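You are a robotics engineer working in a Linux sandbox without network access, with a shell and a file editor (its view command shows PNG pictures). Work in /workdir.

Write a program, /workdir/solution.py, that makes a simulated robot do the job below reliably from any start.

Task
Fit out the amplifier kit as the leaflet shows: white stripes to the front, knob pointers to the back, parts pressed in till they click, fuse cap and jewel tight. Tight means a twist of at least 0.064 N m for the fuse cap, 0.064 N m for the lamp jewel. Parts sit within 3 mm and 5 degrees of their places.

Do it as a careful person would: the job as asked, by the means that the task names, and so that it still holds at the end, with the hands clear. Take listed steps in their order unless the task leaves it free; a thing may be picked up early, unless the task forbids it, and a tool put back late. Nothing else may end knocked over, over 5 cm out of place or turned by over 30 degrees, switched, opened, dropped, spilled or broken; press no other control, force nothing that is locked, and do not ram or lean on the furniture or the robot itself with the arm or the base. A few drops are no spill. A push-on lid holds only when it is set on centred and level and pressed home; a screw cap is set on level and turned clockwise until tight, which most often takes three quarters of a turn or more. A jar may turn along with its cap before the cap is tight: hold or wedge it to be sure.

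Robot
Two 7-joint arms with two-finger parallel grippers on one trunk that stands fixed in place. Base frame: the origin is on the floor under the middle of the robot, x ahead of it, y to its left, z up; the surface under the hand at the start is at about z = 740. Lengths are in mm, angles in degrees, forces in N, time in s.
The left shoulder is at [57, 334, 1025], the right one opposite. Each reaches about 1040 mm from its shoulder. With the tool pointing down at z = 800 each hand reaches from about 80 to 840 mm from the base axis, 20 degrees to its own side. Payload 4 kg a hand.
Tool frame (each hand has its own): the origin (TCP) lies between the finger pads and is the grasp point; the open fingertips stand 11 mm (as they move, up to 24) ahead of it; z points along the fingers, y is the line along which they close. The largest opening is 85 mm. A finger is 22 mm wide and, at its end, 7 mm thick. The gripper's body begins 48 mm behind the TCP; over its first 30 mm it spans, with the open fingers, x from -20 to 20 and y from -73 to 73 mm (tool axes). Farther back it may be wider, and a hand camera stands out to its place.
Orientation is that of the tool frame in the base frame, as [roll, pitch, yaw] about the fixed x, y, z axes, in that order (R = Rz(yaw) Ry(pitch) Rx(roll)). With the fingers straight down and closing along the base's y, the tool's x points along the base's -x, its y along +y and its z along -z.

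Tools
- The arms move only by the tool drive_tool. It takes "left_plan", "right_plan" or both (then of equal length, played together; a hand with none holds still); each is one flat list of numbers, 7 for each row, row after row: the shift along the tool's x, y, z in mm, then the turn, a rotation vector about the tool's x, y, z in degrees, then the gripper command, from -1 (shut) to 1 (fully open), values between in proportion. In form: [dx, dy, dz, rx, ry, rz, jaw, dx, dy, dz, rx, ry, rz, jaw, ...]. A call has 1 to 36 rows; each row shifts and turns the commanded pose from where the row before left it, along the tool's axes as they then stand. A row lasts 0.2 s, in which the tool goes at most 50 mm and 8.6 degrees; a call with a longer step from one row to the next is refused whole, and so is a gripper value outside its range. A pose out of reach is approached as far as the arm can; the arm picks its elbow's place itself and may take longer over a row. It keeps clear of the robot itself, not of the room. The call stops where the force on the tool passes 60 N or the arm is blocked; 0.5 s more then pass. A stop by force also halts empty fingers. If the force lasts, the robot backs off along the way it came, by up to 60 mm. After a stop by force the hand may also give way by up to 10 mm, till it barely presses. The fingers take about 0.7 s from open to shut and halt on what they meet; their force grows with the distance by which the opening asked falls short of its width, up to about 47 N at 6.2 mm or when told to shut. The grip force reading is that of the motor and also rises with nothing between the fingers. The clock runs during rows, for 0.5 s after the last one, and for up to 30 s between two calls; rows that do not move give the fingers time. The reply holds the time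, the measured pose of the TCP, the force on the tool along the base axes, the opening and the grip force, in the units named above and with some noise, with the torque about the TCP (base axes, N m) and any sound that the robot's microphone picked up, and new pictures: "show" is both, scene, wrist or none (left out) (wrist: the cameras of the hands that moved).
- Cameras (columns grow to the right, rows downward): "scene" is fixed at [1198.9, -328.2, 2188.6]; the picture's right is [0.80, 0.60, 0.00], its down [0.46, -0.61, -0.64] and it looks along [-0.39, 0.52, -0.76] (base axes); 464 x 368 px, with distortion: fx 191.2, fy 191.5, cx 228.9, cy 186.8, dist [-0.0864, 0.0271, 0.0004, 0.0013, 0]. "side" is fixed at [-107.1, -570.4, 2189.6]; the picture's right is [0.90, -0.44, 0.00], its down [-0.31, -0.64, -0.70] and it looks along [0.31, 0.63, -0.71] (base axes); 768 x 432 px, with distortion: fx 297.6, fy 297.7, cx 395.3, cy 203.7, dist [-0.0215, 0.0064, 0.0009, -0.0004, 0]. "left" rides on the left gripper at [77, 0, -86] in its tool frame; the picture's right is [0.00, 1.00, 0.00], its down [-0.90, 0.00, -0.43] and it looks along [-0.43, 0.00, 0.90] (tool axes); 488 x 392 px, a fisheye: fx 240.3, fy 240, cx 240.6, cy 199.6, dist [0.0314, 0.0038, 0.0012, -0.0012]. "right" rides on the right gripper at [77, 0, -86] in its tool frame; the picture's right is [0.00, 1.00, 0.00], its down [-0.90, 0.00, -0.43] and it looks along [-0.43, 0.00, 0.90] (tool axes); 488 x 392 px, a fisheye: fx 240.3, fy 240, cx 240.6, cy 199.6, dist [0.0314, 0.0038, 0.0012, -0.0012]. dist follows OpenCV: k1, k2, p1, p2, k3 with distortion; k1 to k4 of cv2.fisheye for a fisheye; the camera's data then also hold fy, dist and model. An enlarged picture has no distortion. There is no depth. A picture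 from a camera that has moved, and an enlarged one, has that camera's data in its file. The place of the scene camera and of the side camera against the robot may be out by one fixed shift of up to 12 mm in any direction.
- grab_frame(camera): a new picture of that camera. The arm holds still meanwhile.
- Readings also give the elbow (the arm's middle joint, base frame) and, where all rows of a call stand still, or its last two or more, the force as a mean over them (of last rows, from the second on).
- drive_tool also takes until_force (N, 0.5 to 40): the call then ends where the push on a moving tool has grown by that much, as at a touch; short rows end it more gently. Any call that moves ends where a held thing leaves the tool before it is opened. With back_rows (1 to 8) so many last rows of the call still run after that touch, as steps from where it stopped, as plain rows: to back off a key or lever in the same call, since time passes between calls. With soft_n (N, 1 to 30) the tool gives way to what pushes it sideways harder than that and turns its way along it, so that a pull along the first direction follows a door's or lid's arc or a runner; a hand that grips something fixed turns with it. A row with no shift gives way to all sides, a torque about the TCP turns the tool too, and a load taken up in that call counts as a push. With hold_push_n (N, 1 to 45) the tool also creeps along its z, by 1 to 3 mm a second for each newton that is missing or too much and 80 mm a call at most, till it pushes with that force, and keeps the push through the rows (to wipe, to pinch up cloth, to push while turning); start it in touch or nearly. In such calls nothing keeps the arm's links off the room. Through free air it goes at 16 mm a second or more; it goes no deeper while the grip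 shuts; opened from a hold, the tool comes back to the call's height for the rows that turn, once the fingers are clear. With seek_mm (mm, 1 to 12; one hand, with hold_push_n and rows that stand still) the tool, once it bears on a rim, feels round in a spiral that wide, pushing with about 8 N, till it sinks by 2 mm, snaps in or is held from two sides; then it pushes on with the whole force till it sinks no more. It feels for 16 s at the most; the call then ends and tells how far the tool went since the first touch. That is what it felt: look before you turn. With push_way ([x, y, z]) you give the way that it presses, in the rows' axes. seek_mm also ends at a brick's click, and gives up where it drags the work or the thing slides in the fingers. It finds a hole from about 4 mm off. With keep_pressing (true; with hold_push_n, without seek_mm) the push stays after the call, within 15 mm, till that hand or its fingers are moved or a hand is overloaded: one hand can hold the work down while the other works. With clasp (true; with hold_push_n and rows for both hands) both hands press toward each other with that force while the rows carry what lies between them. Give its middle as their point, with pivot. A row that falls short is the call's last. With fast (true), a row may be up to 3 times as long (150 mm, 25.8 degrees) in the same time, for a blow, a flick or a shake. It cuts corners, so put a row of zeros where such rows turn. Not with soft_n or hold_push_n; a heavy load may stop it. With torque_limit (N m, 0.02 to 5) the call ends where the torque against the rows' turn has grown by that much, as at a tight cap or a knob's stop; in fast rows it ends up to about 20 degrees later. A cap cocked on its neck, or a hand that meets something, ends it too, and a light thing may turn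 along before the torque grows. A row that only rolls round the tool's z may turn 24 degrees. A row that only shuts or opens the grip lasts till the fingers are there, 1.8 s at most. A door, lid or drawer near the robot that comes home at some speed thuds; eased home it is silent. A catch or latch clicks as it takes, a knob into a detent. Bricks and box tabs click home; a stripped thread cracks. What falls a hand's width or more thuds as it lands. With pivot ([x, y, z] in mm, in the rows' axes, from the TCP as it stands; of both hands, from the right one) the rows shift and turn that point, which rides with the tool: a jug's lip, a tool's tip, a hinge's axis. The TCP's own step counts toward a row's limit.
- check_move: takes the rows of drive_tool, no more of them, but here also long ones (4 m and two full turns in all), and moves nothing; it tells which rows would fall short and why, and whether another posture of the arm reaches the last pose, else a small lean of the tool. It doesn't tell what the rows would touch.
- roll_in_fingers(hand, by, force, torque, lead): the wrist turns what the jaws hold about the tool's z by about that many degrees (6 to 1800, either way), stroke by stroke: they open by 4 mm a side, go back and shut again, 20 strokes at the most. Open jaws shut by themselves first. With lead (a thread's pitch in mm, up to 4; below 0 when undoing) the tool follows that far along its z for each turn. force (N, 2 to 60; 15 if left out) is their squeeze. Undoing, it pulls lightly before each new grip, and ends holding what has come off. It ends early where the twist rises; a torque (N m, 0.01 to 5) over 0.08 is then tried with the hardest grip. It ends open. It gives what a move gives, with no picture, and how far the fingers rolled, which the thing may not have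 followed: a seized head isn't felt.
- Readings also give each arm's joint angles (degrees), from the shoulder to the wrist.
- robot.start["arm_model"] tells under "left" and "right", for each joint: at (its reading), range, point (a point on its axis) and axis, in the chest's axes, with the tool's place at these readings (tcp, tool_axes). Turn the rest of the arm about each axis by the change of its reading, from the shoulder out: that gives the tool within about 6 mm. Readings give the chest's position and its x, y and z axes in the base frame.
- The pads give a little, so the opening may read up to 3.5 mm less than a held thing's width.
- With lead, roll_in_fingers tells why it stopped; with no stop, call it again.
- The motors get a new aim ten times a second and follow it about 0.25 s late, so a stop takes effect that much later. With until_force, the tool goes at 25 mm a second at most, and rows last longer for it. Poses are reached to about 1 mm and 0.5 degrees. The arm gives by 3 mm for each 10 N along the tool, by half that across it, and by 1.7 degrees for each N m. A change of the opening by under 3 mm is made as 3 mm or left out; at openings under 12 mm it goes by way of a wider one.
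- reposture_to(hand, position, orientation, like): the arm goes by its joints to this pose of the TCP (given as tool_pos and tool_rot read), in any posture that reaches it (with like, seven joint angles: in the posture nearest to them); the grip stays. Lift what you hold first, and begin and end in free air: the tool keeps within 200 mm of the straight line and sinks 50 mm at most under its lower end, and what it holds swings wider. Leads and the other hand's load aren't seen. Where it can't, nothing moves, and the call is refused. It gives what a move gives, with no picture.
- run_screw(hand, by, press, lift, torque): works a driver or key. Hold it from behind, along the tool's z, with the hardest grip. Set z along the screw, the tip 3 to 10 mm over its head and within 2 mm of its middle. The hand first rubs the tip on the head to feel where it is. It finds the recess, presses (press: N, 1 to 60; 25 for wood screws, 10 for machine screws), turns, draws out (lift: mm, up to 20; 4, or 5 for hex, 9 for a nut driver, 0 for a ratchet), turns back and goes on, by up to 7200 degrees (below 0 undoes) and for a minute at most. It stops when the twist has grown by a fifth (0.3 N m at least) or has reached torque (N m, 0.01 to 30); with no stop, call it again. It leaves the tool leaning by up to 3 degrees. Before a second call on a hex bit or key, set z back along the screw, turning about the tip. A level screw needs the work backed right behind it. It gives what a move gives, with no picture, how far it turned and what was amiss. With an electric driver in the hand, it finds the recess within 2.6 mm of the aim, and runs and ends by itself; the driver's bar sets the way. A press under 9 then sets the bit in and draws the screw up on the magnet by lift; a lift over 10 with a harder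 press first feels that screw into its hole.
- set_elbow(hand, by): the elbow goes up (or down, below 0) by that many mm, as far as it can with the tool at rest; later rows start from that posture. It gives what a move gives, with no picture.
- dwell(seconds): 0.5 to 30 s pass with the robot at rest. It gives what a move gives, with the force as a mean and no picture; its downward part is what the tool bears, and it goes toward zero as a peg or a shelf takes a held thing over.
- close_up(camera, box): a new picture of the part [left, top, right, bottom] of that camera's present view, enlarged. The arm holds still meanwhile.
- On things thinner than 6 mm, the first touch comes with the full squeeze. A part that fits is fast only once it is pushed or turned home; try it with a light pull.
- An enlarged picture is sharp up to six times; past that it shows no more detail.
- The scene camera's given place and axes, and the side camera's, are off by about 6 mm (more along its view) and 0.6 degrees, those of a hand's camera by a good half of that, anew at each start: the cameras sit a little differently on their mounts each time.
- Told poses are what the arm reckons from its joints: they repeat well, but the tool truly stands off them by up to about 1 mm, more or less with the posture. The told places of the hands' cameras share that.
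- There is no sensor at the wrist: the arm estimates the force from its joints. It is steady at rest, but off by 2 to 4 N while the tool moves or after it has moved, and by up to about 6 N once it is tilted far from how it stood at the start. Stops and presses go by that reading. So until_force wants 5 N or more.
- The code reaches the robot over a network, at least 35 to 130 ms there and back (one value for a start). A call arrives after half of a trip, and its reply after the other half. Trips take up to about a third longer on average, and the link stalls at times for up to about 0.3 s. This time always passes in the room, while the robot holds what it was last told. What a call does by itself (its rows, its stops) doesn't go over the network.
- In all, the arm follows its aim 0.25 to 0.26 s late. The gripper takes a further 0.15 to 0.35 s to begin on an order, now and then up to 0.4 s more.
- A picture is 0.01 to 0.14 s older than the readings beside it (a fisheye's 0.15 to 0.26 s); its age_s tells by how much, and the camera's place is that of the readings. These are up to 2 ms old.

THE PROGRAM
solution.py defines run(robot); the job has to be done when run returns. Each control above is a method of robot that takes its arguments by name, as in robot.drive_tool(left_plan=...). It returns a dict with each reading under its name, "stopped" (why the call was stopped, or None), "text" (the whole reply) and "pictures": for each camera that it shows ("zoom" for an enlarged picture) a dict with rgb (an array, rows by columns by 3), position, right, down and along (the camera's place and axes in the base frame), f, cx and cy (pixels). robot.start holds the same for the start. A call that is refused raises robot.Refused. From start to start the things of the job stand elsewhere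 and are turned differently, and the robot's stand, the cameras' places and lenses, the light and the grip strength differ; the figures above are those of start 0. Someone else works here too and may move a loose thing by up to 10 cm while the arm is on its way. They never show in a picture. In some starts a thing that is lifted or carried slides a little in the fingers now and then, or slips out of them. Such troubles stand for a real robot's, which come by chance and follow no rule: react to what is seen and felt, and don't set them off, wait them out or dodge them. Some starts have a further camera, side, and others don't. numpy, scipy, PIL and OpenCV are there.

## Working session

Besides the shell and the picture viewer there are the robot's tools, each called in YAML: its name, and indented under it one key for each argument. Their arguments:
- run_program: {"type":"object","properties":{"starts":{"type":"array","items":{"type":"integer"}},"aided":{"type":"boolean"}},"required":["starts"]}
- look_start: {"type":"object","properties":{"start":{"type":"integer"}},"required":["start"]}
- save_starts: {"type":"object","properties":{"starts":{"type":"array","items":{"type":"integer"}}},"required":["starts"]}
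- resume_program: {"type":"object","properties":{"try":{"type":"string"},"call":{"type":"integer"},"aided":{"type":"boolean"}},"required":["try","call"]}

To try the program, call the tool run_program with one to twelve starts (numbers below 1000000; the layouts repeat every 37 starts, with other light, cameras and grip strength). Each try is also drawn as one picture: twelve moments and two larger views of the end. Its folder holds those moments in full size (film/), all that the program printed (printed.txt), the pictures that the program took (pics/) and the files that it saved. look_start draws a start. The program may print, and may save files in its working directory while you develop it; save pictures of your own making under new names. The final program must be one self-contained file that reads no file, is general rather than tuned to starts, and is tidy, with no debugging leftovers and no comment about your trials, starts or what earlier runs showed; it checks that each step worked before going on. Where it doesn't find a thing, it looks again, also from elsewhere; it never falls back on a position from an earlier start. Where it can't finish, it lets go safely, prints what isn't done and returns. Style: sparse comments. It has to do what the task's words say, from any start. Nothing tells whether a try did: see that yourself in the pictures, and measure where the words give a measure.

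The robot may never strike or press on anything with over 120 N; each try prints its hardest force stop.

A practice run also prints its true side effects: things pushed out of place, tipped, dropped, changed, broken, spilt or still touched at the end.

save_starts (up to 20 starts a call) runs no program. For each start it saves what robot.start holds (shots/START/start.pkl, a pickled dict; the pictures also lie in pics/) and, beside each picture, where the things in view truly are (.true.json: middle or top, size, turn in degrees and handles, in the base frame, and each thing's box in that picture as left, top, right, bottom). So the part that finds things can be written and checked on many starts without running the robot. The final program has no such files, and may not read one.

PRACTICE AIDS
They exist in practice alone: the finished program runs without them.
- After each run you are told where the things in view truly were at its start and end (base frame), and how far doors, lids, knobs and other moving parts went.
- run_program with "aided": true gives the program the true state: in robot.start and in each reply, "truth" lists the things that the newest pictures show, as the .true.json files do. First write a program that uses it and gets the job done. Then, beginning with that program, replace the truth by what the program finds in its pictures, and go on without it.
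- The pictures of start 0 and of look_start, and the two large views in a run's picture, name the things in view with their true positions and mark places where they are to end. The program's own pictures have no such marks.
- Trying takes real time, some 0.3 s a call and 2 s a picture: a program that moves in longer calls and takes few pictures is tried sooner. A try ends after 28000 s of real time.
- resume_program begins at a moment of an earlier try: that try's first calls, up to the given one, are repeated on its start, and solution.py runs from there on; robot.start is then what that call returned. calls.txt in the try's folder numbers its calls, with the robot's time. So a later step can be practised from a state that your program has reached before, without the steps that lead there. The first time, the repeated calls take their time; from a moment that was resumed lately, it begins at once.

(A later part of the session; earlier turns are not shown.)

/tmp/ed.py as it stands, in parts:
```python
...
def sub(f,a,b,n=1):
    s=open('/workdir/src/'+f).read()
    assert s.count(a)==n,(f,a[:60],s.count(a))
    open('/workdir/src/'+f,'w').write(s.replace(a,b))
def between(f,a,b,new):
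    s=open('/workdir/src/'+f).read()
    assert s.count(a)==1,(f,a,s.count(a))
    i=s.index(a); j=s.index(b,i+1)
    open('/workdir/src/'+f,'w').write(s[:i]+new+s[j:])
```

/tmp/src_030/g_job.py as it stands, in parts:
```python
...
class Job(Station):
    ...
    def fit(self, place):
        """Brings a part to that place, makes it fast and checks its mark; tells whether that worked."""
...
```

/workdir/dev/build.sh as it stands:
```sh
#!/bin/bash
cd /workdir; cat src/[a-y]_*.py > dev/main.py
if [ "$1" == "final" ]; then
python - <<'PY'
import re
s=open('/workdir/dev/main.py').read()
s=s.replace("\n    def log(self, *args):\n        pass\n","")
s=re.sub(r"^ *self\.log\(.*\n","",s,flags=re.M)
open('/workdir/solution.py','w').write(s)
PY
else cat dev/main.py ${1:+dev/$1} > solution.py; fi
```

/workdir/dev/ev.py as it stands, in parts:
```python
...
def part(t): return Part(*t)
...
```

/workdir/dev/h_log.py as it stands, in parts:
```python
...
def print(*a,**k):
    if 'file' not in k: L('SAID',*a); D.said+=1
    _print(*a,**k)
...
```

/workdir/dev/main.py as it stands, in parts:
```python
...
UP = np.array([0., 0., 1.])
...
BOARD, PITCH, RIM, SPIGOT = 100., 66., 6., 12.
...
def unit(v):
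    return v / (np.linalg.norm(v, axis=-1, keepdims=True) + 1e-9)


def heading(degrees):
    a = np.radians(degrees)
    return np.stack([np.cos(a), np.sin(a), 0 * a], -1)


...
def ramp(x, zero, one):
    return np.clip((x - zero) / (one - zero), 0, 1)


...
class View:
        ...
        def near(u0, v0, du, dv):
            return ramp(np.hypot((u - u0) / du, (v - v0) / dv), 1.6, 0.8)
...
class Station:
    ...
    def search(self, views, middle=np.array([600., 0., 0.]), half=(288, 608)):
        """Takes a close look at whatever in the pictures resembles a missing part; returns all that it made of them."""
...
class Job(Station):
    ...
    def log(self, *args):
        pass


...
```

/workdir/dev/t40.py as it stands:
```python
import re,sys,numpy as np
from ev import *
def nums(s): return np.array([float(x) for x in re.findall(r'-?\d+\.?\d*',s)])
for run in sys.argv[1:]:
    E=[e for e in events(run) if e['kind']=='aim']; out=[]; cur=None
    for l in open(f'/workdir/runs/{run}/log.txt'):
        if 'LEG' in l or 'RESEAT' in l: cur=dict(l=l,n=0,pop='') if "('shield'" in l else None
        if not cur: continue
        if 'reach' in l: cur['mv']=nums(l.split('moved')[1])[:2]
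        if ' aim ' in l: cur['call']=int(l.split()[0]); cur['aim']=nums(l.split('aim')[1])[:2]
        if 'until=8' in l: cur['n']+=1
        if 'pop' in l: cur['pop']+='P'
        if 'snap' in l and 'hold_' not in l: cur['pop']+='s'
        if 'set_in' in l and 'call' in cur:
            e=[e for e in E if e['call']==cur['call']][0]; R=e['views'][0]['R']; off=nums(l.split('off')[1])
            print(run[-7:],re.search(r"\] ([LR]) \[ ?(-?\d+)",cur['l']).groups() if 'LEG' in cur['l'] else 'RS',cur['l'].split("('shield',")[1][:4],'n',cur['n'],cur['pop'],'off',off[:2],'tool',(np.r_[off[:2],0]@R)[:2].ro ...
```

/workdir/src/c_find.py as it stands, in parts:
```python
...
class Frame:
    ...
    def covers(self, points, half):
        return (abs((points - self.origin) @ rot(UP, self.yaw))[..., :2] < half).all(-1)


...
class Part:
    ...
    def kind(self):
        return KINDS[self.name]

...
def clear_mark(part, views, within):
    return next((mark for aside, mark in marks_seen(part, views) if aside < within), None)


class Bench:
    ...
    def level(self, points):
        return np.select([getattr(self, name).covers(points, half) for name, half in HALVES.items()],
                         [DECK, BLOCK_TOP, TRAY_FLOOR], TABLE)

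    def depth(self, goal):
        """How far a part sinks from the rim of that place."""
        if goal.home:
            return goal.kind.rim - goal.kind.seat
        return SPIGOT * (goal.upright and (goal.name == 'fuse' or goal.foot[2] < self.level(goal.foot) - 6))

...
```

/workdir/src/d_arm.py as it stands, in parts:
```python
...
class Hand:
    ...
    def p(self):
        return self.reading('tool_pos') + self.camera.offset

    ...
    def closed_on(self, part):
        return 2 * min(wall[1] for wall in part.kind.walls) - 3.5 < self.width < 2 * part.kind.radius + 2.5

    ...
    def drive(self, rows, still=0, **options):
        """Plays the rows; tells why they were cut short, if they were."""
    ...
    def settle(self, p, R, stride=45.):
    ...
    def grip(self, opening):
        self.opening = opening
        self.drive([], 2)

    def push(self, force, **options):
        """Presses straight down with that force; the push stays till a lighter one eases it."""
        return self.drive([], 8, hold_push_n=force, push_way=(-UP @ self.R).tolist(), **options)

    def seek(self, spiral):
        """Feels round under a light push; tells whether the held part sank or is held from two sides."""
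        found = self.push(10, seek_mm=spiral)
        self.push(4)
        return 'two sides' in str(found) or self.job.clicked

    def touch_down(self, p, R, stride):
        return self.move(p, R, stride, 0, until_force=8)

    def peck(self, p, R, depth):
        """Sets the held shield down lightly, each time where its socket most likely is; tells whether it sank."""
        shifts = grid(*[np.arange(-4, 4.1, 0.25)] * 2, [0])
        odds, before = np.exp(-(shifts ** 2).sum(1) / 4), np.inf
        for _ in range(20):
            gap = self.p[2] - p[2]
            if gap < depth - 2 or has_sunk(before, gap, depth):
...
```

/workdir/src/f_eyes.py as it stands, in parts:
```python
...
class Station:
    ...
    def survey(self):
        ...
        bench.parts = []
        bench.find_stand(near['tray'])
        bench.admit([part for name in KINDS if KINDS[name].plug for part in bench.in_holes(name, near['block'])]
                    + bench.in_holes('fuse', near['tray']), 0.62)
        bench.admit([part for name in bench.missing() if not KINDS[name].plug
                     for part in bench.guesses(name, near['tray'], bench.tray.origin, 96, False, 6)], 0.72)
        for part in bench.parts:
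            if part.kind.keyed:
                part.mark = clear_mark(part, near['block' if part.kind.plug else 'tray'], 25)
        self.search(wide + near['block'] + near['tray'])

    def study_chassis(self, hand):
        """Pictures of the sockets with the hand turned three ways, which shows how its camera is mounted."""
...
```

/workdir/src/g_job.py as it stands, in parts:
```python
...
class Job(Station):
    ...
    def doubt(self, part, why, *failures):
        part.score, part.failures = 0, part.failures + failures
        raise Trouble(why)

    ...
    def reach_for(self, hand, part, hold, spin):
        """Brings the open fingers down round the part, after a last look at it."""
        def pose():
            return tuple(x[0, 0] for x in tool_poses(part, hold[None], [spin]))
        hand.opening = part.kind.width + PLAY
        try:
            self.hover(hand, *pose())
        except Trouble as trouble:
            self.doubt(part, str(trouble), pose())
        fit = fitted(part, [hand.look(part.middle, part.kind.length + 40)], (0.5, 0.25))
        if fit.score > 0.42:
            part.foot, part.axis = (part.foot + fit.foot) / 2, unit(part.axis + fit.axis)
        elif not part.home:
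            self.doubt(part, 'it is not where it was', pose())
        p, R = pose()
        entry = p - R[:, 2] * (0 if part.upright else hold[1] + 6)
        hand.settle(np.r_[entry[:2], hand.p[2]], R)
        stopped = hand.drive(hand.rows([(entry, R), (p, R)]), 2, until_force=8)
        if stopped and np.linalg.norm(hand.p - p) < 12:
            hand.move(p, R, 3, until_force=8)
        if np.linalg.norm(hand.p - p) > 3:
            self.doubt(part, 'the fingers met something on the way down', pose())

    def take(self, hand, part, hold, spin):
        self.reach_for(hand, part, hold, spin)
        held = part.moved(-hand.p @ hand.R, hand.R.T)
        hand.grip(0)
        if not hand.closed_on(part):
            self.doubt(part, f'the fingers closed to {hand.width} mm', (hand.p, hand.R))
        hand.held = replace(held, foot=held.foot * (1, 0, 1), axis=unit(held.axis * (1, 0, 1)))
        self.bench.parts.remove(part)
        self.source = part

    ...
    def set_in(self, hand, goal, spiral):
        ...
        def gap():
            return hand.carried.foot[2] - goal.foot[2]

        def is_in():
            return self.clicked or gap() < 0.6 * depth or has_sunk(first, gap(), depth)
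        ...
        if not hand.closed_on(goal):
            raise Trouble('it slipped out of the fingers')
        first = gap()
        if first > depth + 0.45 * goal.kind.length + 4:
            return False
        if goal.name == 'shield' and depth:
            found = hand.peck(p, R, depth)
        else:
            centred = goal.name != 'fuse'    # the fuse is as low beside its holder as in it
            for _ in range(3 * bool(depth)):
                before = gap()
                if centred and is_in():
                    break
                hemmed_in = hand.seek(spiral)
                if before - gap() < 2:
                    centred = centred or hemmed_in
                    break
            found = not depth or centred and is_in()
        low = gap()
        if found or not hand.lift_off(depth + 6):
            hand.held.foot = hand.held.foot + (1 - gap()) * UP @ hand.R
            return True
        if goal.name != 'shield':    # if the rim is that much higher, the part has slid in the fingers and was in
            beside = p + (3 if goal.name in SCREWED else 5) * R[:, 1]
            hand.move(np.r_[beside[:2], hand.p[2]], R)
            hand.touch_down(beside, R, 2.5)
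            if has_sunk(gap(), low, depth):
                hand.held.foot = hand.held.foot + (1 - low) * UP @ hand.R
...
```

```bash
cd /workdir/dev; python t40.py 040_start{71,73,74,78,80,92,97,67} | awk '{print $1,$6,$7,$8}' | tr '\n' ';' | cut -c1-900; echo; n=$(grep -n "LEG fuse" ../runs/040_start97/log.txt | head -1 | cut -d: -f1); tail -n +$n ../runs/040_start97/log.txt | cut -c1-150 | head -64
```

```text
start71 2 off [0.5;start71 1 off [;start71 1 off [-0.4;start71 1 off [0.1;start73 3 off [-0.4;start73 1 off [-0.4;start73 1 off [-0.3;start73 4 off [-0.6;start74 5 off [;start74 1 off [;start74 2 off [;start74 1 off [0.6;start78 3 off [-1.1;start78 1 off [-0.4;start78 1 off [0.1;start78 1 off [-0.4;start80 1 off [0.1;start80 1 off [-0.;start80 2 off [-0.5;start80 5 off [0.9;start92 7 off [;start92 1 off [-0.2;start92 1 off [-0.;start92 1 off [0.;start97 1 off [;start97 1 off [-0.3;start97 1 off [0.1;start97 2 off [-0.6;start67 1 off [-0.4;start67 1 off [-0.3;start67 1 off [0.3;start67 1 off [-0.8;

 450  806.3 LEG fuse [ 662. -199.  762.] R [36.   10.63 35.51] spin 295.0 cost 25 ('fuse', -162, -70) 928
 454  813.1   reach fuse 0.58 moved [ 1.  -1.2  0. ] err [ 0.5 -1.2  0. ] tilt 0/0
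 457  817.5   took w 6.4
 461  823.5   aim [0.99 0.06] fresh 1 err [ 0.1  0.3 -0.6] tilt 0/0
 464  828.0    drive until=8 [469.3  78.3 858.5] F [-0.2 -0.8  0.6] w 6.4  the force on the tool changed by as much as w
 465  831.9    drive hold_=10 seek_=3 [469.2  76.6 842.4] F [ 1.  -0.9  0.8] w 6.4  it sank and bears again, or is held from two 
 466  834.0    drive hold_=4 [469.3  76.8 842.4] F [ 0.5 -1.5  3.9] w 6.4  
 467  851.0    drive hold_=10 seek_=3 [470.1  76.7 842.1] F [-5.6  2.7  5.9] w 6.4  
 468  853.1    drive hold_=4 [470.   77.  842.2] F [-5.7  2.1  4.3] w 6.4  
 472  859.4    drive until=8 [464.9  77.2 858.6] F [-0.7  0.2 -0.3] w 6.4  the force on the tool changed by as much as w
 472  859.4   set_in False off [-5.  -1.3 16.1]
 474  861.1   aim [0.51 0.07] fresh 1 err [ 0.3 -0.3 -1.8] tilt 2/0
 477  865.6    drive until=8 [469.6  78.8 858.6] F [-0.1 -0.5  0.1] w 6.4  the force on the tool changed by as much as w
 478  872.3    drive hold_=10 seek_=3.15 [467.1  76.3 842.1] F [1.2 0.4 1.1] w 6.4  it sank and bears again, or is held from two 
 479  874.4    drive hold_=4 [467.1  76.6 842.1] F [ 0.3 -0.1  4.5] w 6.4  
 480  891.4    drive hold_=10 seek_=3.15 [468.  78. 842.] F [-2.6 -6.7  5.5] w 6.4  
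 481  893.5    drive hold_=4 [468.  78. 842.] F [-2.4 -6.3  4.1] w 6.4  
 485  899.8    drive until=8 [464.9  76.6 858.1] F [ 0.2 -0.3  0.7] w 6.4  the force on the tool changed by as much as w
 485  899.8   set_in False off [-4.6 -1.6 16.7]
 487  901.5   aim [ 0.13 -0.17] fresh 1 err [-0.3  0.5 -0.8] tilt 3/0
 490  906.1    drive until=8 [469.7  77.7 857.9] F [-0.1  0.1 -0.4] w 6.4  the force on the tool changed by as much as w
 491  917.8    drive hold_=10 seek_=3.15 [467.2  76.9 841.8] F [ 0.6 -0.2 -0.6] w 6.4  it sank and bears again, or is held from two 
 492  919.9    drive hold_=4 [467.3  77.  841.8] F [-0.3 -1.3  4.4] w 6.4  
 493  936.7    drive hold_=10 seek_=3.15 [468.5  77.  841.3] F [-4.1  0.4  6.8] w 6.4  
 494  938.8    drive hold_=4 [468.7  76.9 841.3] F [-4.1  0.4  4.9] w 6.4  
 498  945.2    drive until=8 [464.2  76.8 857.7] F [-0.3 -0.2 -0.8] w 6.4  the force on the tool changed by as much as w
 498  945.2   set_in False off [-4.7 -1.2 16.6]
 499  947.0 SAID fuse: it does not go in
 499  947.0 RECOVER
 506  958.7    drive until=8 [ 667.  -207.   791.6] F [ 0.6 -0.6  0.4] w 6.4  the force on the tool changed by as much as w
 507  975.9    drive hold_=10 seek_=3 [ 665.3 -209.6  791.3] F [ 1.9 -0.8  7.6] w 6.4  
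 508  978.0    drive hold_=4 [ 664.4 -209.1  791.4] F [ 3.1 -0.9  4.7] w 6.4  
 512  984.6   set_in False off [-4.4 -2.8  1. ]
 517  992.3    drive until=8 [ 667.3 -207.2  803.4] F [ 0.7 -1.4  0. ] w 6.4  the force on the tool changed by as much as w
 518 1009.5    drive hold_=10 seek_=3.15 [ 665.7 -209.9  803.1] F [ 4.5 -1.1  5.5] w 6.4  
 519 1011.6    drive hold_=4 [ 664.4 -209.8  803. ] F [ 2.7 -0.8  4.7] w 6.4  
 523 1018.7    drive until=8 [ 661.7 -209.9  803. ] F [-0.7 -0.4  0.2] w 6.4  the force on the tool changed by as much as w
 523 1018.7   set_in False off [-4.9 -2.8 12.4]
 527 1025.0    drive until=8 [ 667.7 -206.7  803.1] F [-0.2 -1.1  0.6] w 6.4  the force on the tool changed by as much as w
 528 1032.0    drive hold_=10 seek_=3.15 [ 664.4 -202.6  790.9] F [ 0.5 -0.2 -0.3] w 6.4  it sank and bears again, or is held from two 
 529 1034.2    drive hold_=4 [ 664.7 -202.6  790.9] F [-0.8 -0.6  3.2] w 6.4  
 530 1051.1    drive hold_=10 seek_=3.15 [ 663.6 -206.1  790.9] F [ 2.6 -3.7  8.2] w 6.4  
 531 1053.3    drive hold_=4 [ 662.3 -204.9  790.7] F [ 1.7 -2.8  4.2] w 6.4  
 535 1059.6    drive until=8 [ 662.7 -209.6  802.9] F [ 0.3 -0.8 -0.9] w 6.4  the force on the tool changed by as much as w
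 535 1059.6   set_in False off [-4.2 -2.6 12.3]
 540 1069.0    drive until=8 [ 444.4 -322.3  784.8] F [ 0.2 -0.4  1.2] w 6.0  the force on the tool changed by as much as w
 549 1080.3  chassis True Frame(origin=array([631.56, 149.2 ,   0.  ]), yaw=np.float64(-2.465133906427155))
 564 1114.8  examine fuse 0.00->1.33 [ 440.8 -314.5  757. ] [0. 0. 1.] err [ 0.8 -0.5  1. ] tilt 0/0
 564 1114.8 LEG fuse [ 441. -315.  757.] L [20.    6.11 27.  ] spin 170.0 cost 17 ('fuse', -162, -70) 1603
 571 1130.7   reach fuse 1.01 moved [-0.8  0.5  0. ] err [ 0.1 -0.   1. ] tilt 0/0
 574 1135.5   took w 6.0
 578 1142.5   aim [0.15 0.49] fresh 2 err [-0.6  0.3 -0.6] tilt 0/0
 581 1148.3    drive until=8 [464.6  81.1 841.2] F [-0.3 -0.5  0.1] w 6.0  the force on the tool changed by as much as w
 582 1156.3    drive hold_=10 seek_=3 [463.3  80.6 841. ] F [-0.6 -0.8 -0.6] w 6.0  it sank and bears again, or is held from two 
 583 1158.5    drive hold_=4 [463.4  80.5 841. ] F [-1.2 -0.1  3.5] w 6.0  
 583 1158.5   set_in True off [-0.6 -0.3  1.2]
 585 1161.7 DONE ('fuse', -162, -70)
 585 1161.7 LEG cap [ 657. -279.  764.] R [ 0. 15. 27.] spin 10.0 cost 1 ('cap', -162, -70) 1658
 590 1175.3   reach cap 0.41 moved [-0.2  0.5  0. ] no truth
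 590 1175.3 SAID cap: it is not where it was
 590 1175.3 RECOVER
 596 1180.9  board tray True Frame(origin=array([ 724.9, -259.4,    0. ]), yaw=np.float64(1.4999999984991836))
 602 1188.2  examine cap 0.00->0.51 [ 650.1 -282.9  763.7] [0. 0. 1.] no truth
 608 1194.0  search ['cap'] 2
```

```bash
cd /workdir/dev; awk '$1>=602 && $1<=690' ../runs/040_start97/log.txt | cut -c1-160 | head -24; grep survey ../runs/040_start97/log.txt | cut -c1-330; grep -B3 -A9 "SAID cap" ../runs/038_start58/log.txt | cut -c1-160; grep -B2 -A6 "SAID fuse" ../runs/040_start73/log.txt | cut -c1-160;  grep -B2 -A8 "SAID output" ../runs/040_start80/log.txt | cut -c1-160
```

```text
 602 1188.2  examine cap 0.00->0.51 [ 650.1 -282.9  763.7] [0. 0. 1.] no truth
 608 1194.0  search ['cap'] 2
 621 1211.5  examine cap 1.41->1.65 [ 652.5 -272.7  757.5] [-0.39 -0.92 -0.  ] no truth
 621 1211.5 LEG cap [ 653. -273.  758.] R [-72.     3.45  27.  ] spin 175.0 cost 46 stop [560. -90. 740.] [0. 0. 1.] 1704
 625 1219.0   reach cap 1.69 moved [0.8 0.2 0. ] no truth
 628 1224.2   took w 22.8
 634 1238.8    drive until=8 [ 559.7 -109.5  773.2] F [ 0.3 -0.7  2.3] w 22.8  the force on the tool changed by as much as w
 634 1238.8   set_in True off [-0.6  0.8  0.1]
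 643 1251.6  examine cap 0.00->1.63 [561.5 -90.3 757.8] [0. 0. 1.] no truth
 643 1251.6 LEG cap [562. -90. 758.] L [ 0. 15. 27.] spin 15.0 cost 1 ('cap', -162, -70) 1740
 649 1268.3   reach cap 1.87 moved [0.2 0.5 0. ] no truth
 652 1273.5   took w 22.4
 656 1280.5   aim [0.12 0.25] fresh 1 no truth
 659 1285.9    drive until=8 [466.5  86.6 848.8] F [-0.7 -0.6  0.5] w 22.4  the force on the tool changed by as much as w
 660 1301.0    drive hold_=10 seek_=3 [466.3  85.5 836.1] F [0.6 0.1 0.1] w 22.4  it sank and bears again, or is held from two 
 661 1303.1    drive hold_=4 [466.3  85.5 836. ] F [-0.7  1.2  5.6] w 22.4  
 661 1303.1   set_in True off [-0.2 -1.   0.3]
 663 1306.5 SCREW ('cap', -162, -70)
 666 1309.9   reach cap 0.92 moved [0.  0.5 0. ] no truth
 674 1326.0 stroke cap 0.0 120.0 4.0 2 0.25
 688 1342.7 stroke cap 120.0 120.0 4.0 6 -0.02
 105  202.3 survey [632. 149.]-2 [695. 420.]7 [ 731. -264.]1 missing [] out:1.40 fus:1.26 pre:1.22 pre:1.18 cap:1.04 rec:0.97 pre:0.97 cap:0.96 pre:0.94 shi:1.20 jew:1.14 shi:1.13 kno:1.07 kno:1.06 shi:1.05 shi:1.00 kno:0.95 kno:0.95 cap:0.76 out_L:0.91 back 872 off [ 0.4 -0.3] 207
 484  924.9 DONE ('fuse', -162, -70)
 484  924.9 LEG cap [ 538. -433.  764.] R [ 0. 15. 27.] spin 330.0 cost 1 ('cap', -162, -70) 1046
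 489  935.6   reach cap 0.09 moved [1.8 2.  0. ] no truth
 489  935.6 SAID cap: it is not where it was
 489  935.6 RECOVER
 496  943.6  board tray True Frame(origin=array([ 602.6, -406.7,    0. ]), yaw=np.float64(3.9000000011010214))
 503  959.6  examine cap 0.00->0.10 [ 523.5 -441.5  763.8] [0. 0. 1.] no truth
 511  981.5  search ['cap'] 2
 519 1002.5  examine cap 0.97->1.22 [ 590.4 -457.   763.8] [0. 0. 1.] no truth
 519 1002.5 LEG cap [ 590. -457.  764.] R [ 0. 15. 27.] spin 270.0 cost 1 ('cap', -162, -70) 1101
 522 1007.6   reach cap 1.06 moved [-1.  -0.5  0. ] no truth
 525 1013.2   took w 22.7
 529 1023.1   aim [ 1.67 -0.23] fresh 1 no truth
 491  902.6 LEG fuse [ 537. -260.  762.] R [36.   10.63 35.51] spin 325.0 cost 25 ('fuse', -162, -70) 1032
 494  910.1   reach fuse 0.38 moved [-2.2  2.2  0. ] err [-2.3  2.   0. ] tilt 0/0
 494  910.1 SAID fuse: it is not where it was
 494  910.1 RECOVER
 504  932.7  board tray True Frame(origin=array([ 601.1, -327.7,    0. ]), yaw=np.float64(-1.5499999984520585))
 511  946.1  examine fuse 0.00->0.70 [ 536.9 -259.9  762. ] [0. 0. 1.] err [-0.1  0.1  0. ] tilt 0/0
 511  946.1 LEG fuse [ 537. -260.  762.] R [36.   10.63 35.51] spin 305.0 cost 25 ('fuse', -162, -70) 1065
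 515  955.8   reach fuse 0.69 moved [-1.  2.  0.] err [-1.1  2.1  0. ] tilt 0/0
 518  960.8   took w 6.5
 206  407.7 LEG output [707. 385. 758.] L [-72.     8.33  70.  ] spin 180.0 cost 19 stop [677. 281. 746.] [0. 0. 1.] 401
 209  416.8   reach output 0.10 moved [-2.   0.2  0. ] no truth
 209  416.8 SAID output: it is not where it was
 209  416.8 RECOVER
 216  429.4  examine output 0.00->0.65 [712.7 409.  758.5] [ 0.23 -0.97  0.  ] no truth
 223  442.6  search ['output'] 2
 229  452.9  examine output 1.25->1.11 [701.9 454.  758.5] [-0.14  0.99  0.  ] err [ 0.9  0.  -0.5] tilt 90/90
 229  452.9 LEG output [702. 454. 758.] L [-72.     8.33  70.  ] spin 180.0 cost 19 stop [677. 281. 746.] [0. 0. 1.] 440
 232  461.0   reach output 1.41 moved [-0.5  0.2  0. ] err [ 0.4  0.3 -0.5] tilt 90/90
 235  467.1   took w 36.7
 241  482.6    drive until=8 [678.1 296.9 819. ] F [-0.8  2.3 -1.2] w 36.7  the force on the tool changed by as much as w
```

```bash
cd /workdir/dev; awk '$1>=150 && $1<=215' ../runs/040_start78/log.txt | cut -c1-160 | head -40
```

```text
 150  296.7   hold w 36.7 was err [-1.4 -0.5 -0.2] tilt 0/0 dyaw 4 | turned 0.0
 151  296.7   aim [ 0.35 -0.6 ] fresh 5 err [-1.4 -0.5 -0.2] tilt 0/0 dyaw 4
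 154  302.9    drive until=8 [576.8 -80.9 873.2] F [ 0.2 -0.4  1. ] w 36.7  the force on the tool changed by as much as w
 154  302.9   set_in True off [ 0.6 -0.   1.4]
 155  302.9   hold w 36.7 was err [-0.6 -0.  -0. ] tilt 0/0 dyaw 4 | turned 0.0
 156  305.1    drive hold_=25 [577.  -80.6 871.9] F [-4.6  3.5 23.3] w 36.7 snap 
 157  307.3    drive hold_=5 [577.  -80.6 872. ] F [ 0.9 -1.5  4.6] w 36.7  
 162  313.8  mark output (0, 64) 1 err [-0.1 -0.3  0. ] tilt 0/0 dyaw 0 wanted 3.4
 162  313.8 RESEAT ('output', 0, 64) True
 169  332.2   reach output 0.83 moved [0.5 0.  0. ] err [ 0.4 -0.3  0. ] tilt 0/0 dyaw 0
 172  339.0    drive [578.3 -80.1 871.2] F [-0.5 -1.2  3.6] w 36.7 pop 
 172  339.0   took w 36.7
 173  340.6   pull [-0.2 -0.4  2.8] [ 0.1 -0.1 -1.1] 3.6
 174  342.1   pull [-0.6  0.   7. ] [ 1.8 -1.4 -1.1] 3.6
 178  345.9   hold w 36.7 was err [-0.3 -0.3 -0.6] tilt 1/0 dyaw -0 | turned -1.8
 179  345.9   aim [-0.03 -0.1 ] fresh 5 err [-0.3 -0.3 -0.6] tilt 1/0 dyaw -2
 182  351.9    drive until=8 [577.4 -80.6 872.9] F [0.2 0.1 1.2] w 36.7  the force on the tool changed by as much as w
 182  351.9   set_in True off [-0.4 -0.4  1.9]
 183  351.9   hold w 36.7 was err [-0.8 -0.5 -0. ] tilt 0/0 dyaw -2 | turned 1.1
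 185  355.3    drive hold_=25 [577.8 -80.6 871.5] F [-3.3 -2.7 24.6] w 36.7 snap 
 186  357.4    drive hold_=5 [577.8 -80.6 871.5] F [0.2 0.2 5.5] w 36.7  
 188  361.1 SHAKEN [('output', 0, 64), ('rectifier', -72, 64)]
 191  363.8  mark rectifier (-72, 64) 1 err [-0.2  0.6 -0.2] tilt 0/0 dyaw 0 wanted -0.2
 191  363.8 RESEAT ('rectifier', -72, 64) False
 199  383.1   reach rectifier 0.51 moved [ 0.8 -0.2  0. ] err [ 0.6  0.4 -0.2] tilt 0/0 dyaw 0
 202  390.4   took w 42.3
 203  392.0   pull [0. 0. 0.] [ 2.5 -3.6 -4.1] 2.5
 204  393.5   pull [0. 0. 0.] [ 4.1 -5.  -9.9] 2.5
 205  395.1    drive [581.   -9.  880.1] F [-0.1 -1.9 -0.2] w 42.3 pop 
 205  395.1   pull [-0.1 -0.6 11.9] [-0.1 -1.9 -0.2] 2.5
 209  398.7   hold w 42.3 was err [-0.  -0.7 -0.4] tilt 1/0 dyaw 0 | turned 0.0
 210  398.7   aim [ 0.47 -0.47] fresh 4 err [-0.  -0.7 -0.4] tilt 1/0 dyaw 0
 213  404.9    drive until=8 [581.5  -8.7 869.6] F [-2.  -1.8  1.9] w 42.3  the force on the tool changed by as much as w
 213  404.9   set_in True off [ 0.2 -0.3  1. ]
 214  404.9   hold w 42.3 was err [-0.5 -0.3  0.2] tilt 0/0 dyaw -0 | turned 0.0
 215  407.1    drive hold_=25 [580.9  -8.4 868.1] F [-8.   2.9 24.2] w 42.3 snap 
```

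```bash
cd /workdir/dev; cat > t47.py <<'EOF'
import re,sys,glob,numpy as np,collections
np.set_printoptions(precision=2,suppress=True,linewidth=200)
def nums(s): return np.array([float(x) for x in re.findall(r'-?\d+\.?\d*',s)])
S=collections.defaultdict(list)
for path in sorted(sum([glob.glob(f'/workdir/runs/{r}_start*') for r in sys.argv[1:]],[])):
    mode=None
    for l in open(path+'/log.txt'):
        if 'LEG' in l: mode='leg'
        if 'RESEAT' in l or 'SCREW' in l: mode='home'
        m=re.search(r'reach (\w+) ([\d.]+) moved (\[.*?\])(?: err (\[.*?\]) tilt (\d+)/\d+(?: dyaw (-?\d+))?)?',l)
        if m: S[m[1],mode,bool(m[5] and int(m[5])>45)].append((float(m[2]),nums(m[3]),nums(m[4]) if m[4] else None,int(m[6]) if m[6] else None))
for k,v in sorted(S.items()):
    sc=np.sort([x[0] for x in v]); t=[x for x in v if x[2] is not None and x[0]>0.3]
    s=f'{k} n{len(v)} low {sc[:5]} med {np.median(sc):.2f}'
    if t:
        after=np.array([x[2][:2] for x in t]); before=after-np.array([x[1][:2] for x in t])
        r=lambda a: np.sqrt((a**2).sum(1).mean())
        s+=f' rms before {r(before):.1f} fit {r(after):.1f} avg {r((after+before)/2):.1f}'
        y=[x[3] for x in t if x[3] is not None]
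        if y: s+=f' dyaw mean {np.mean(y):.1f} sd {np.std(y):.1f} max {np.abs(y).max()}'
    print(s)
EOF
python t47.py 040; echo; python t47.py 037 038 | grep -E "fuse|cap'|output"
```

```text
('cap', 'home', False) n8 low [0.79 0.83 0.92 0.94 1.  ] med 0.97
('cap', 'leg', False) n10 low [0.41 0.93 1.01 1.12 1.22] med 1.25
('capacitor', 'leg', False) n16 low [0.77 0.94 0.94 0.97 0.97] med 1.14 rms before 0.8 fit 1.1 avg 0.9 dyaw mean 0.1 sd 0.7 max 2
('fuse', 'leg', False) n10 low [0.38 0.47 0.58 0.62 0.63] med 0.66 rms before 0.8 fit 2.0 avg 1.2
('jewel', 'home', False) n8 low [0.62 0.72 0.75 0.78 0.82] med 0.80
('jewel', 'leg', False) n8 low [1.08 1.15 1.16 1.18 1.19] med 1.19
('knob', 'home', False) n1 low [0.92] med 0.92 rms before 0.8 fit 1.2 avg 1.0 dyaw mean 0.0 sd 0.0 max 0
('knob', 'leg', False) n32 low [0.55 0.68 0.68 0.7  0.74] med 1.03 rms before 0.8 fit 0.8 avg 0.7 dyaw mean -0.2 sd 0.4 max 1
('output', 'home', False) n3 low [0.83 0.87 0.98] med 0.87 rms before 0.8 fit 0.9 avg 0.8 dyaw mean 0.0 sd 0.0 max 0
('output', 'leg', False) n17 low [0.1  0.99 1.03 1.06 1.08] med 1.13 rms before 1.2 fit 0.8 avg 0.9 dyaw mean 0.9 sd 1.2 max 3
('output', 'leg', True) n9 low [1.24 1.29 1.41 1.51 1.58] med 1.58 rms before 1.1 fit 0.9 avg 0.9
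('preamp', 'leg', False) n32 low [1.03 1.04 1.05 1.07 1.09] med 1.23 rms before 0.9 fit 1.0 avg 0.9 dyaw mean 0.3 sd 1.3 max 4
('preamp', 'leg', True) n9 low [1.07 1.1  1.27 1.48 1.55] med 1.55 rms before 1.4 fit 0.9 avg 1.1
('rectifier', 'home', False) n1 low [0.51] med 0.51 rms before 0.6 fit 0.7 avg 0.5 dyaw mean 0.0 sd 0.0 max 0
('rectifier', 'leg', False) n8 low [0.78 1.17 1.24 1.32 1.32] med 1.32 rms before 1.3 fit 1.1 avg 1.0 dyaw mean -0.1 sd 0.3 max 1
('shield', 'leg', False) n33 low [1.24 1.26 1.28 1.31 1.39] med 1.54 rms before 0.9 fit 1.0 avg 0.9
('shield', 'leg', True) n1 low [1.03] med 1.03 rms before 0.2 fit 0.4 avg 0.3

('cap', 'home', False) n16 low [0.77 0.79 0.9  0.92 0.93] med 1.02
('cap', 'leg', False) n20 low [0.09 0.86 1.06 1.13 1.14] med 1.27
('fuse', 'leg', False) n17 low [0.33 0.47 0.48 0.51 0.52] med 0.64 rms before 1.3 fit 2.0 avg 1.4
('output', 'home', False) n9 low [0.81 0.84 0.84 0.89 0.91] med 0.91 rms before 0.9 fit 1.4 avg 0.9 dyaw mean -0.3 sd 0.5 max 1
('output', 'leg', False) n32 low [0.67 0.78 0.93 0.99 1.03] med 1.17 rms before 1.4 fit 1.2 avg 1.2 dyaw mean 1.4 sd 1.6 max 4
('output', 'leg', True) n3 low [1.57 1.85 1.87] med 1.85 rms before 1.4 fit 0.5 avg 0.7
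```

```bash
cd /workdir/runs; cat 040_start*/log.txt 038_start*/log.txt 037_start*/log.txt | grep -E " mark " | python -c "
import sys,re,collections,numpy as np
S=collections.defaultdict(list)
for l in sys.stdin:
    m=re.search(r'mark (\w+) (None|\(.*?\)) (\d+) .*dyaw (-?\d+)',l)
    if m: S[m[1],m[2]=='None'].append((int(m[4]),int(m[3])))
for k,v in sorted(S.items()):
    v=np.array(v); print(k,len(v),'mean %.1f sd %.1f max %d'%(v[:,0].mean(),v[:,0].std(),abs(v[:,0]).max()),'views %.1f'%v[:,1].mean())
"; cat 040_start*/log.txt | grep -E "mark .* wanted" | awk '{print $4, $NF}' | python -c "
import sys,collections,numpy as np
S=collections.defaultdict(list)
for l in sys.stdin:
    a,b=l.split(); S[a].append(float(b))
for k,v in S.items(): print(k,len(v),np.round([np.mean(v),np.std(v),np.abs(v).max()],1))
"
```

```text
('capacitor', False) 48 mean 0.0 sd 0.5 max 1 views 1.0
('capacitor', True) 35 mean -0.1 sd 0.3 max 1 views 2.0
('knob', False) 35 mean 0.0 sd 0.2 max 1 views 1.0
('output', False) 61 mean -0.1 sd 0.4 max 1 views 1.0
('output', True) 6 mean 0.3 sd 0.5 max 1 views 3.7
('preamp', False) 104 mean -0.0 sd 0.5 max 1 views 1.0
('preamp', True) 59 mean -0.1 sd 0.4 max 1 views 2.3
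('rectifier', False) 26 mean -0.0 sd 0.3 max 1 views 1.0
('rectifier', True) 22 mean -0.1 sd 0.5 max 1 views 2.0
rectifier 10 [0.2 0.3 0.6]
output 19 [1.3 2.2 7.3]
capacitor 16 [0.1 0.4 0.8]
preamp 33 [-0.   0.8  2.5]
knob 33 [0.2 1.3 4.5]
```

```bash
cd /workdir; cat > /tmp/e2.py <<'EOF'
import sys; sys.path.insert(0,'/tmp')
from ed import *
between('d_arm.py','    def seek(self, spiral):','    def touch_down','''    def seek(self, spiral):
        """Feels round under a light push till the held part sinks."""
        self.push(10, seek_mm=spiral)
        self.push(4)

    def is_hemmed_in(self):
        """Whether the held part, lifted a little, is stopped on every side."""
        ends, ring = [], 3.5 * heading(np.array([0., 180, 90, 270]))
        for step in np.diff([0 * UP, 4 * UP, *(ring + 4 * UP), 4 * UP, 0 * UP], axis=0):
            self.drive([np.r_[step @ self.R, 0, 0, 0]], 3)
            ends.append(self.p)
        self.job.log('  hemmed', np.ptp(ends, axis=0))
        return np.ptp(ends, axis=0)[:2].max() < 4.5

''')
between('g_job.py',"            centred = goal.name != 'fuse'    #","        low = gap()",'''            for _ in range(3 * bool(depth)):
                before = gap()
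                if is_in():
                    break
                hand.seek(spiral)
                if before - gap() < 2:
                    break
            found = not depth or is_in()
        if goal.name == 'fuse' and depth:    # it is as low beside its holder as in it
            return hand.is_hemmed_in()
''')
sub('c_find.py',"""        return SPIGOT * (goal.upright and (goal.name == 'fuse' or goal.foot[2] < self.level(goal.foot) - 6))""",
"""        in_hole = self.stand.covers(goal.foot, 12) or goal.foot[2] < self.level(goal.foot) - 6
        return SPIGOT * (goal.upright and in_hole)""")
sub('g_job.py','''        if fit.score > 0.42:
            part.foot, part.axis = (part.foot + fit.foot) / 2, unit(part.axis + fit.axis)
        elif not part.home:
            self.doubt(part, 'it is not where it was', pose())
''','''        if fit.score < (0.3 if part.name == 'fuse' else 0.5) and not part.home:
            self.doubt(part, 'it is not where it was', pose())
        trust = ramp(fit.score, 0.5, 0.9)
        part.foot, part.axis = (part.foot + trust * fit.foot) / (1 + trust), unit(part.axis + trust * fit.axis)
''')
sub('g_job.py','''        hand.grip(0)
        if not hand.closed_on(part):
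            self.doubt(part, f'the fingers closed to {hand.width} mm', (hand.p, hand.R))
''','''        part.fast, hand.pulling = False, bool(part.home)
        hand.grip(0)
        hand.pulling = False
        if not hand.closed_on(part):
            self.doubt(part, f'the fingers closed to {hand.width} mm', (hand.p, hand.R))
''')
sub('f_eyes.py','''                part.mark = clear_mark(part, near['block' if part.kind.plug else 'tray'], 25)
''','''                part.mark = clear_mark(part, near['block' if part.kind.plug else 'tray'], 25)
            if part.score < 0.85:
                part.score = 0
''')
EOF
python /tmp/e2.py; sed -i 's/r"^ \*self\\.log\\(.\*\\n"/r"^ *self(\\.job)?\\.log\\(.*\\n"/' dev/build.sh; grep -n "re.sub" dev/build.sh
cat > dev/x_c.py <<'EOF'
def run(robot):
    class S:
        def __init__(s,r):
            s.r=r; s.start=dict(r.dwell(seconds=0.5)); s.start['pictures']={n: r.grab_frame(camera=n)['pictures'][n] for n in ('left','right')}
        def __getattr__(s,n): return getattr(s.r,n)
    np.set_printoptions(precision=1,suppress=True)
    Job.log=lambda s,*a: print(*a,end=' ')
    job=Job(S(robot)); h=job.hands[1]; h.opening=0; p0=h.p; R=h.R
    print('as is',h.is_hemmed_in())
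    c=p0+(3.9,-9.6,0)
    for a in (None,0,45,90,135,225,None,None):
        q=c+(0 if a is None else 10.9*heading(float(a)))
        h.settle(h.p*(1,1,0)+(p0[2]+25)*UP,R,10); h.settle(q+25*UP,R); h.touch_down(q-10*UP,R,2.5)
        if h.p[2]>p0[2]+8: h.seek(3)
        print(a,h.p-c,end=''); print(h.is_hemmed_in(),h.p-c)
        if a is None: c=np.r_[h.p[:2],c[2]]
EOF
dev/build.sh x_c.py
```

```text
8:s=re.sub(r"^ *self(\.job)?\.log\(.*\n","",s,flags=re.M)
```

resume_program:
  try: "038_start66"
  call: 648
  aided: true

```text
start 66: the program ran to its end; ended at 1351 s after 95 calls; force stops 0; side effects: va fuse is still touched; picture: runs/041_start66/film.png
truly, at the start (base frame, mm): amplifier chassis middle [527.0, -26.0, 799.0], turned -92.0 degrees; mains fuse middle [553.0, -287.0, 762.0], turned -90.0 degrees; output valve middle [679.0, 373.0, 795.0], turned -68.0 degrees; output valve middle [683.0, 241.0, 795.0], turned -123.0 degrees; rectifier valve middle [681.0, 307.0, 797.0], turned -38.0 degrees; plug-in capacitor middle [613.0, 371.0, 782.0], turned -103.0 degrees; plug-in capacitor middle [617.0, 239.0, 782.0], turned -58.0 degrees; preamp valve middle [615.0, 305.0, 781.0], turned -138.0 degrees; preamp valve middle [488.0, 377.0, 754.0], turned -14.0 degrees; preamp valve middle [549.0, 303.0, 781.0], turned -48.0 degrees; preamp valve middle [551.0, 237.0, 781.0], turned -113.0 degrees; valve shield middle [691.0, -293.0, 786.0], turned -17.0 degrees; valve shield middle [685.0, -353.0, 786.0], turned -90.0 degrees; valve shield middle [685.0, -419.0, 786.0], turned -90.0 degrees; valve shield middle [619.0, -419.0, 786.0], turned -90.0 degrees; control knob middle [621.0, -283.0, 755.0], turned -65.0 degrees
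truly, at the end (base frame, mm): amplifier chassis middle [527.0, -26.0, 799.0], turned -92.0 degrees; mains fuse middle [463.0, 138.0, 812.0], turned 118.0 degrees; output valve middle [591.0, -28.0, 847.0], turned -91.0 degrees; output valve middle [589.0, -99.0, 847.0], turned -91.0 degrees; rectifier valve middle [593.0, 44.0, 850.0], turned -91.0 degrees; plug-in capacitor middle [515.0, -185.0, 835.0], turned -92.0 degrees; plug-in capacitor middle [524.0, 134.0, 835.0], turned -92.0 degrees; valve shield middle [524.0, 4.0, 836.0], turned 173.0 degrees; valve shield middle [521.0, -116.0, 836.0], turned 122.0 degrees; valve shield middle [523.0, -56.0, 836.0], turned 91.0 degrees; valve shield middle [526.0, 64.0, 836.0], turned 88.0 degrees; control knob middle [621.0, -283.0, 755.0], turned -65.0 degrees; control knob middle [631.0, -325.0, 755.0], turned -130.0 degrees; control knob middle [621.0, -369.0, 755.0], turned -30.0 degrees; control knob middle [587.0, -333.0, 755.0], turned -105.0 degrees; fuse cap middle [553.0, -375.0, 764.0], turned -90.0 degrees
  hemmed [5.5 5.5 2.4] as is False
None [ 1.1 -0.4 -0.3]  hemmed [1.7 1.9 2.3] True [ 1.7 -0.2 -0.2]
0 [11.   0.8 -0.3]  hemmed [4.3 6.9 4.1] False [11.1  0.8 -0.3]
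45 [ 8.4  7.4 -0.4]  hemmed [3.9 6.9 5.1] False [ 8.5  7.8 -0.5]
90 [ 1.2 11.5 -0.2]  hemmed [7.3 3.3 3.7] False [ 1.5 11.1  0.4]
135 [-7.7  8.4 -0.1]  hemmed [5.3 6.2 4. ] False [-7.7  7.8 -0.2]
225 [-7.9 -6.6 -0.4]  hemmed [6.6 5.6 3.9] False [-8.2 -7.  -0.4]
None [ 0.   0.7 -0.4]  hemmed [1.8 2.3 4.3] True [ 0.1  0.4 -0.4]
None [ 0.6  0.7 -0.4]  hemmed [1.8 1.9 3.9] True [ 0.2  0.5 -0.2]
```

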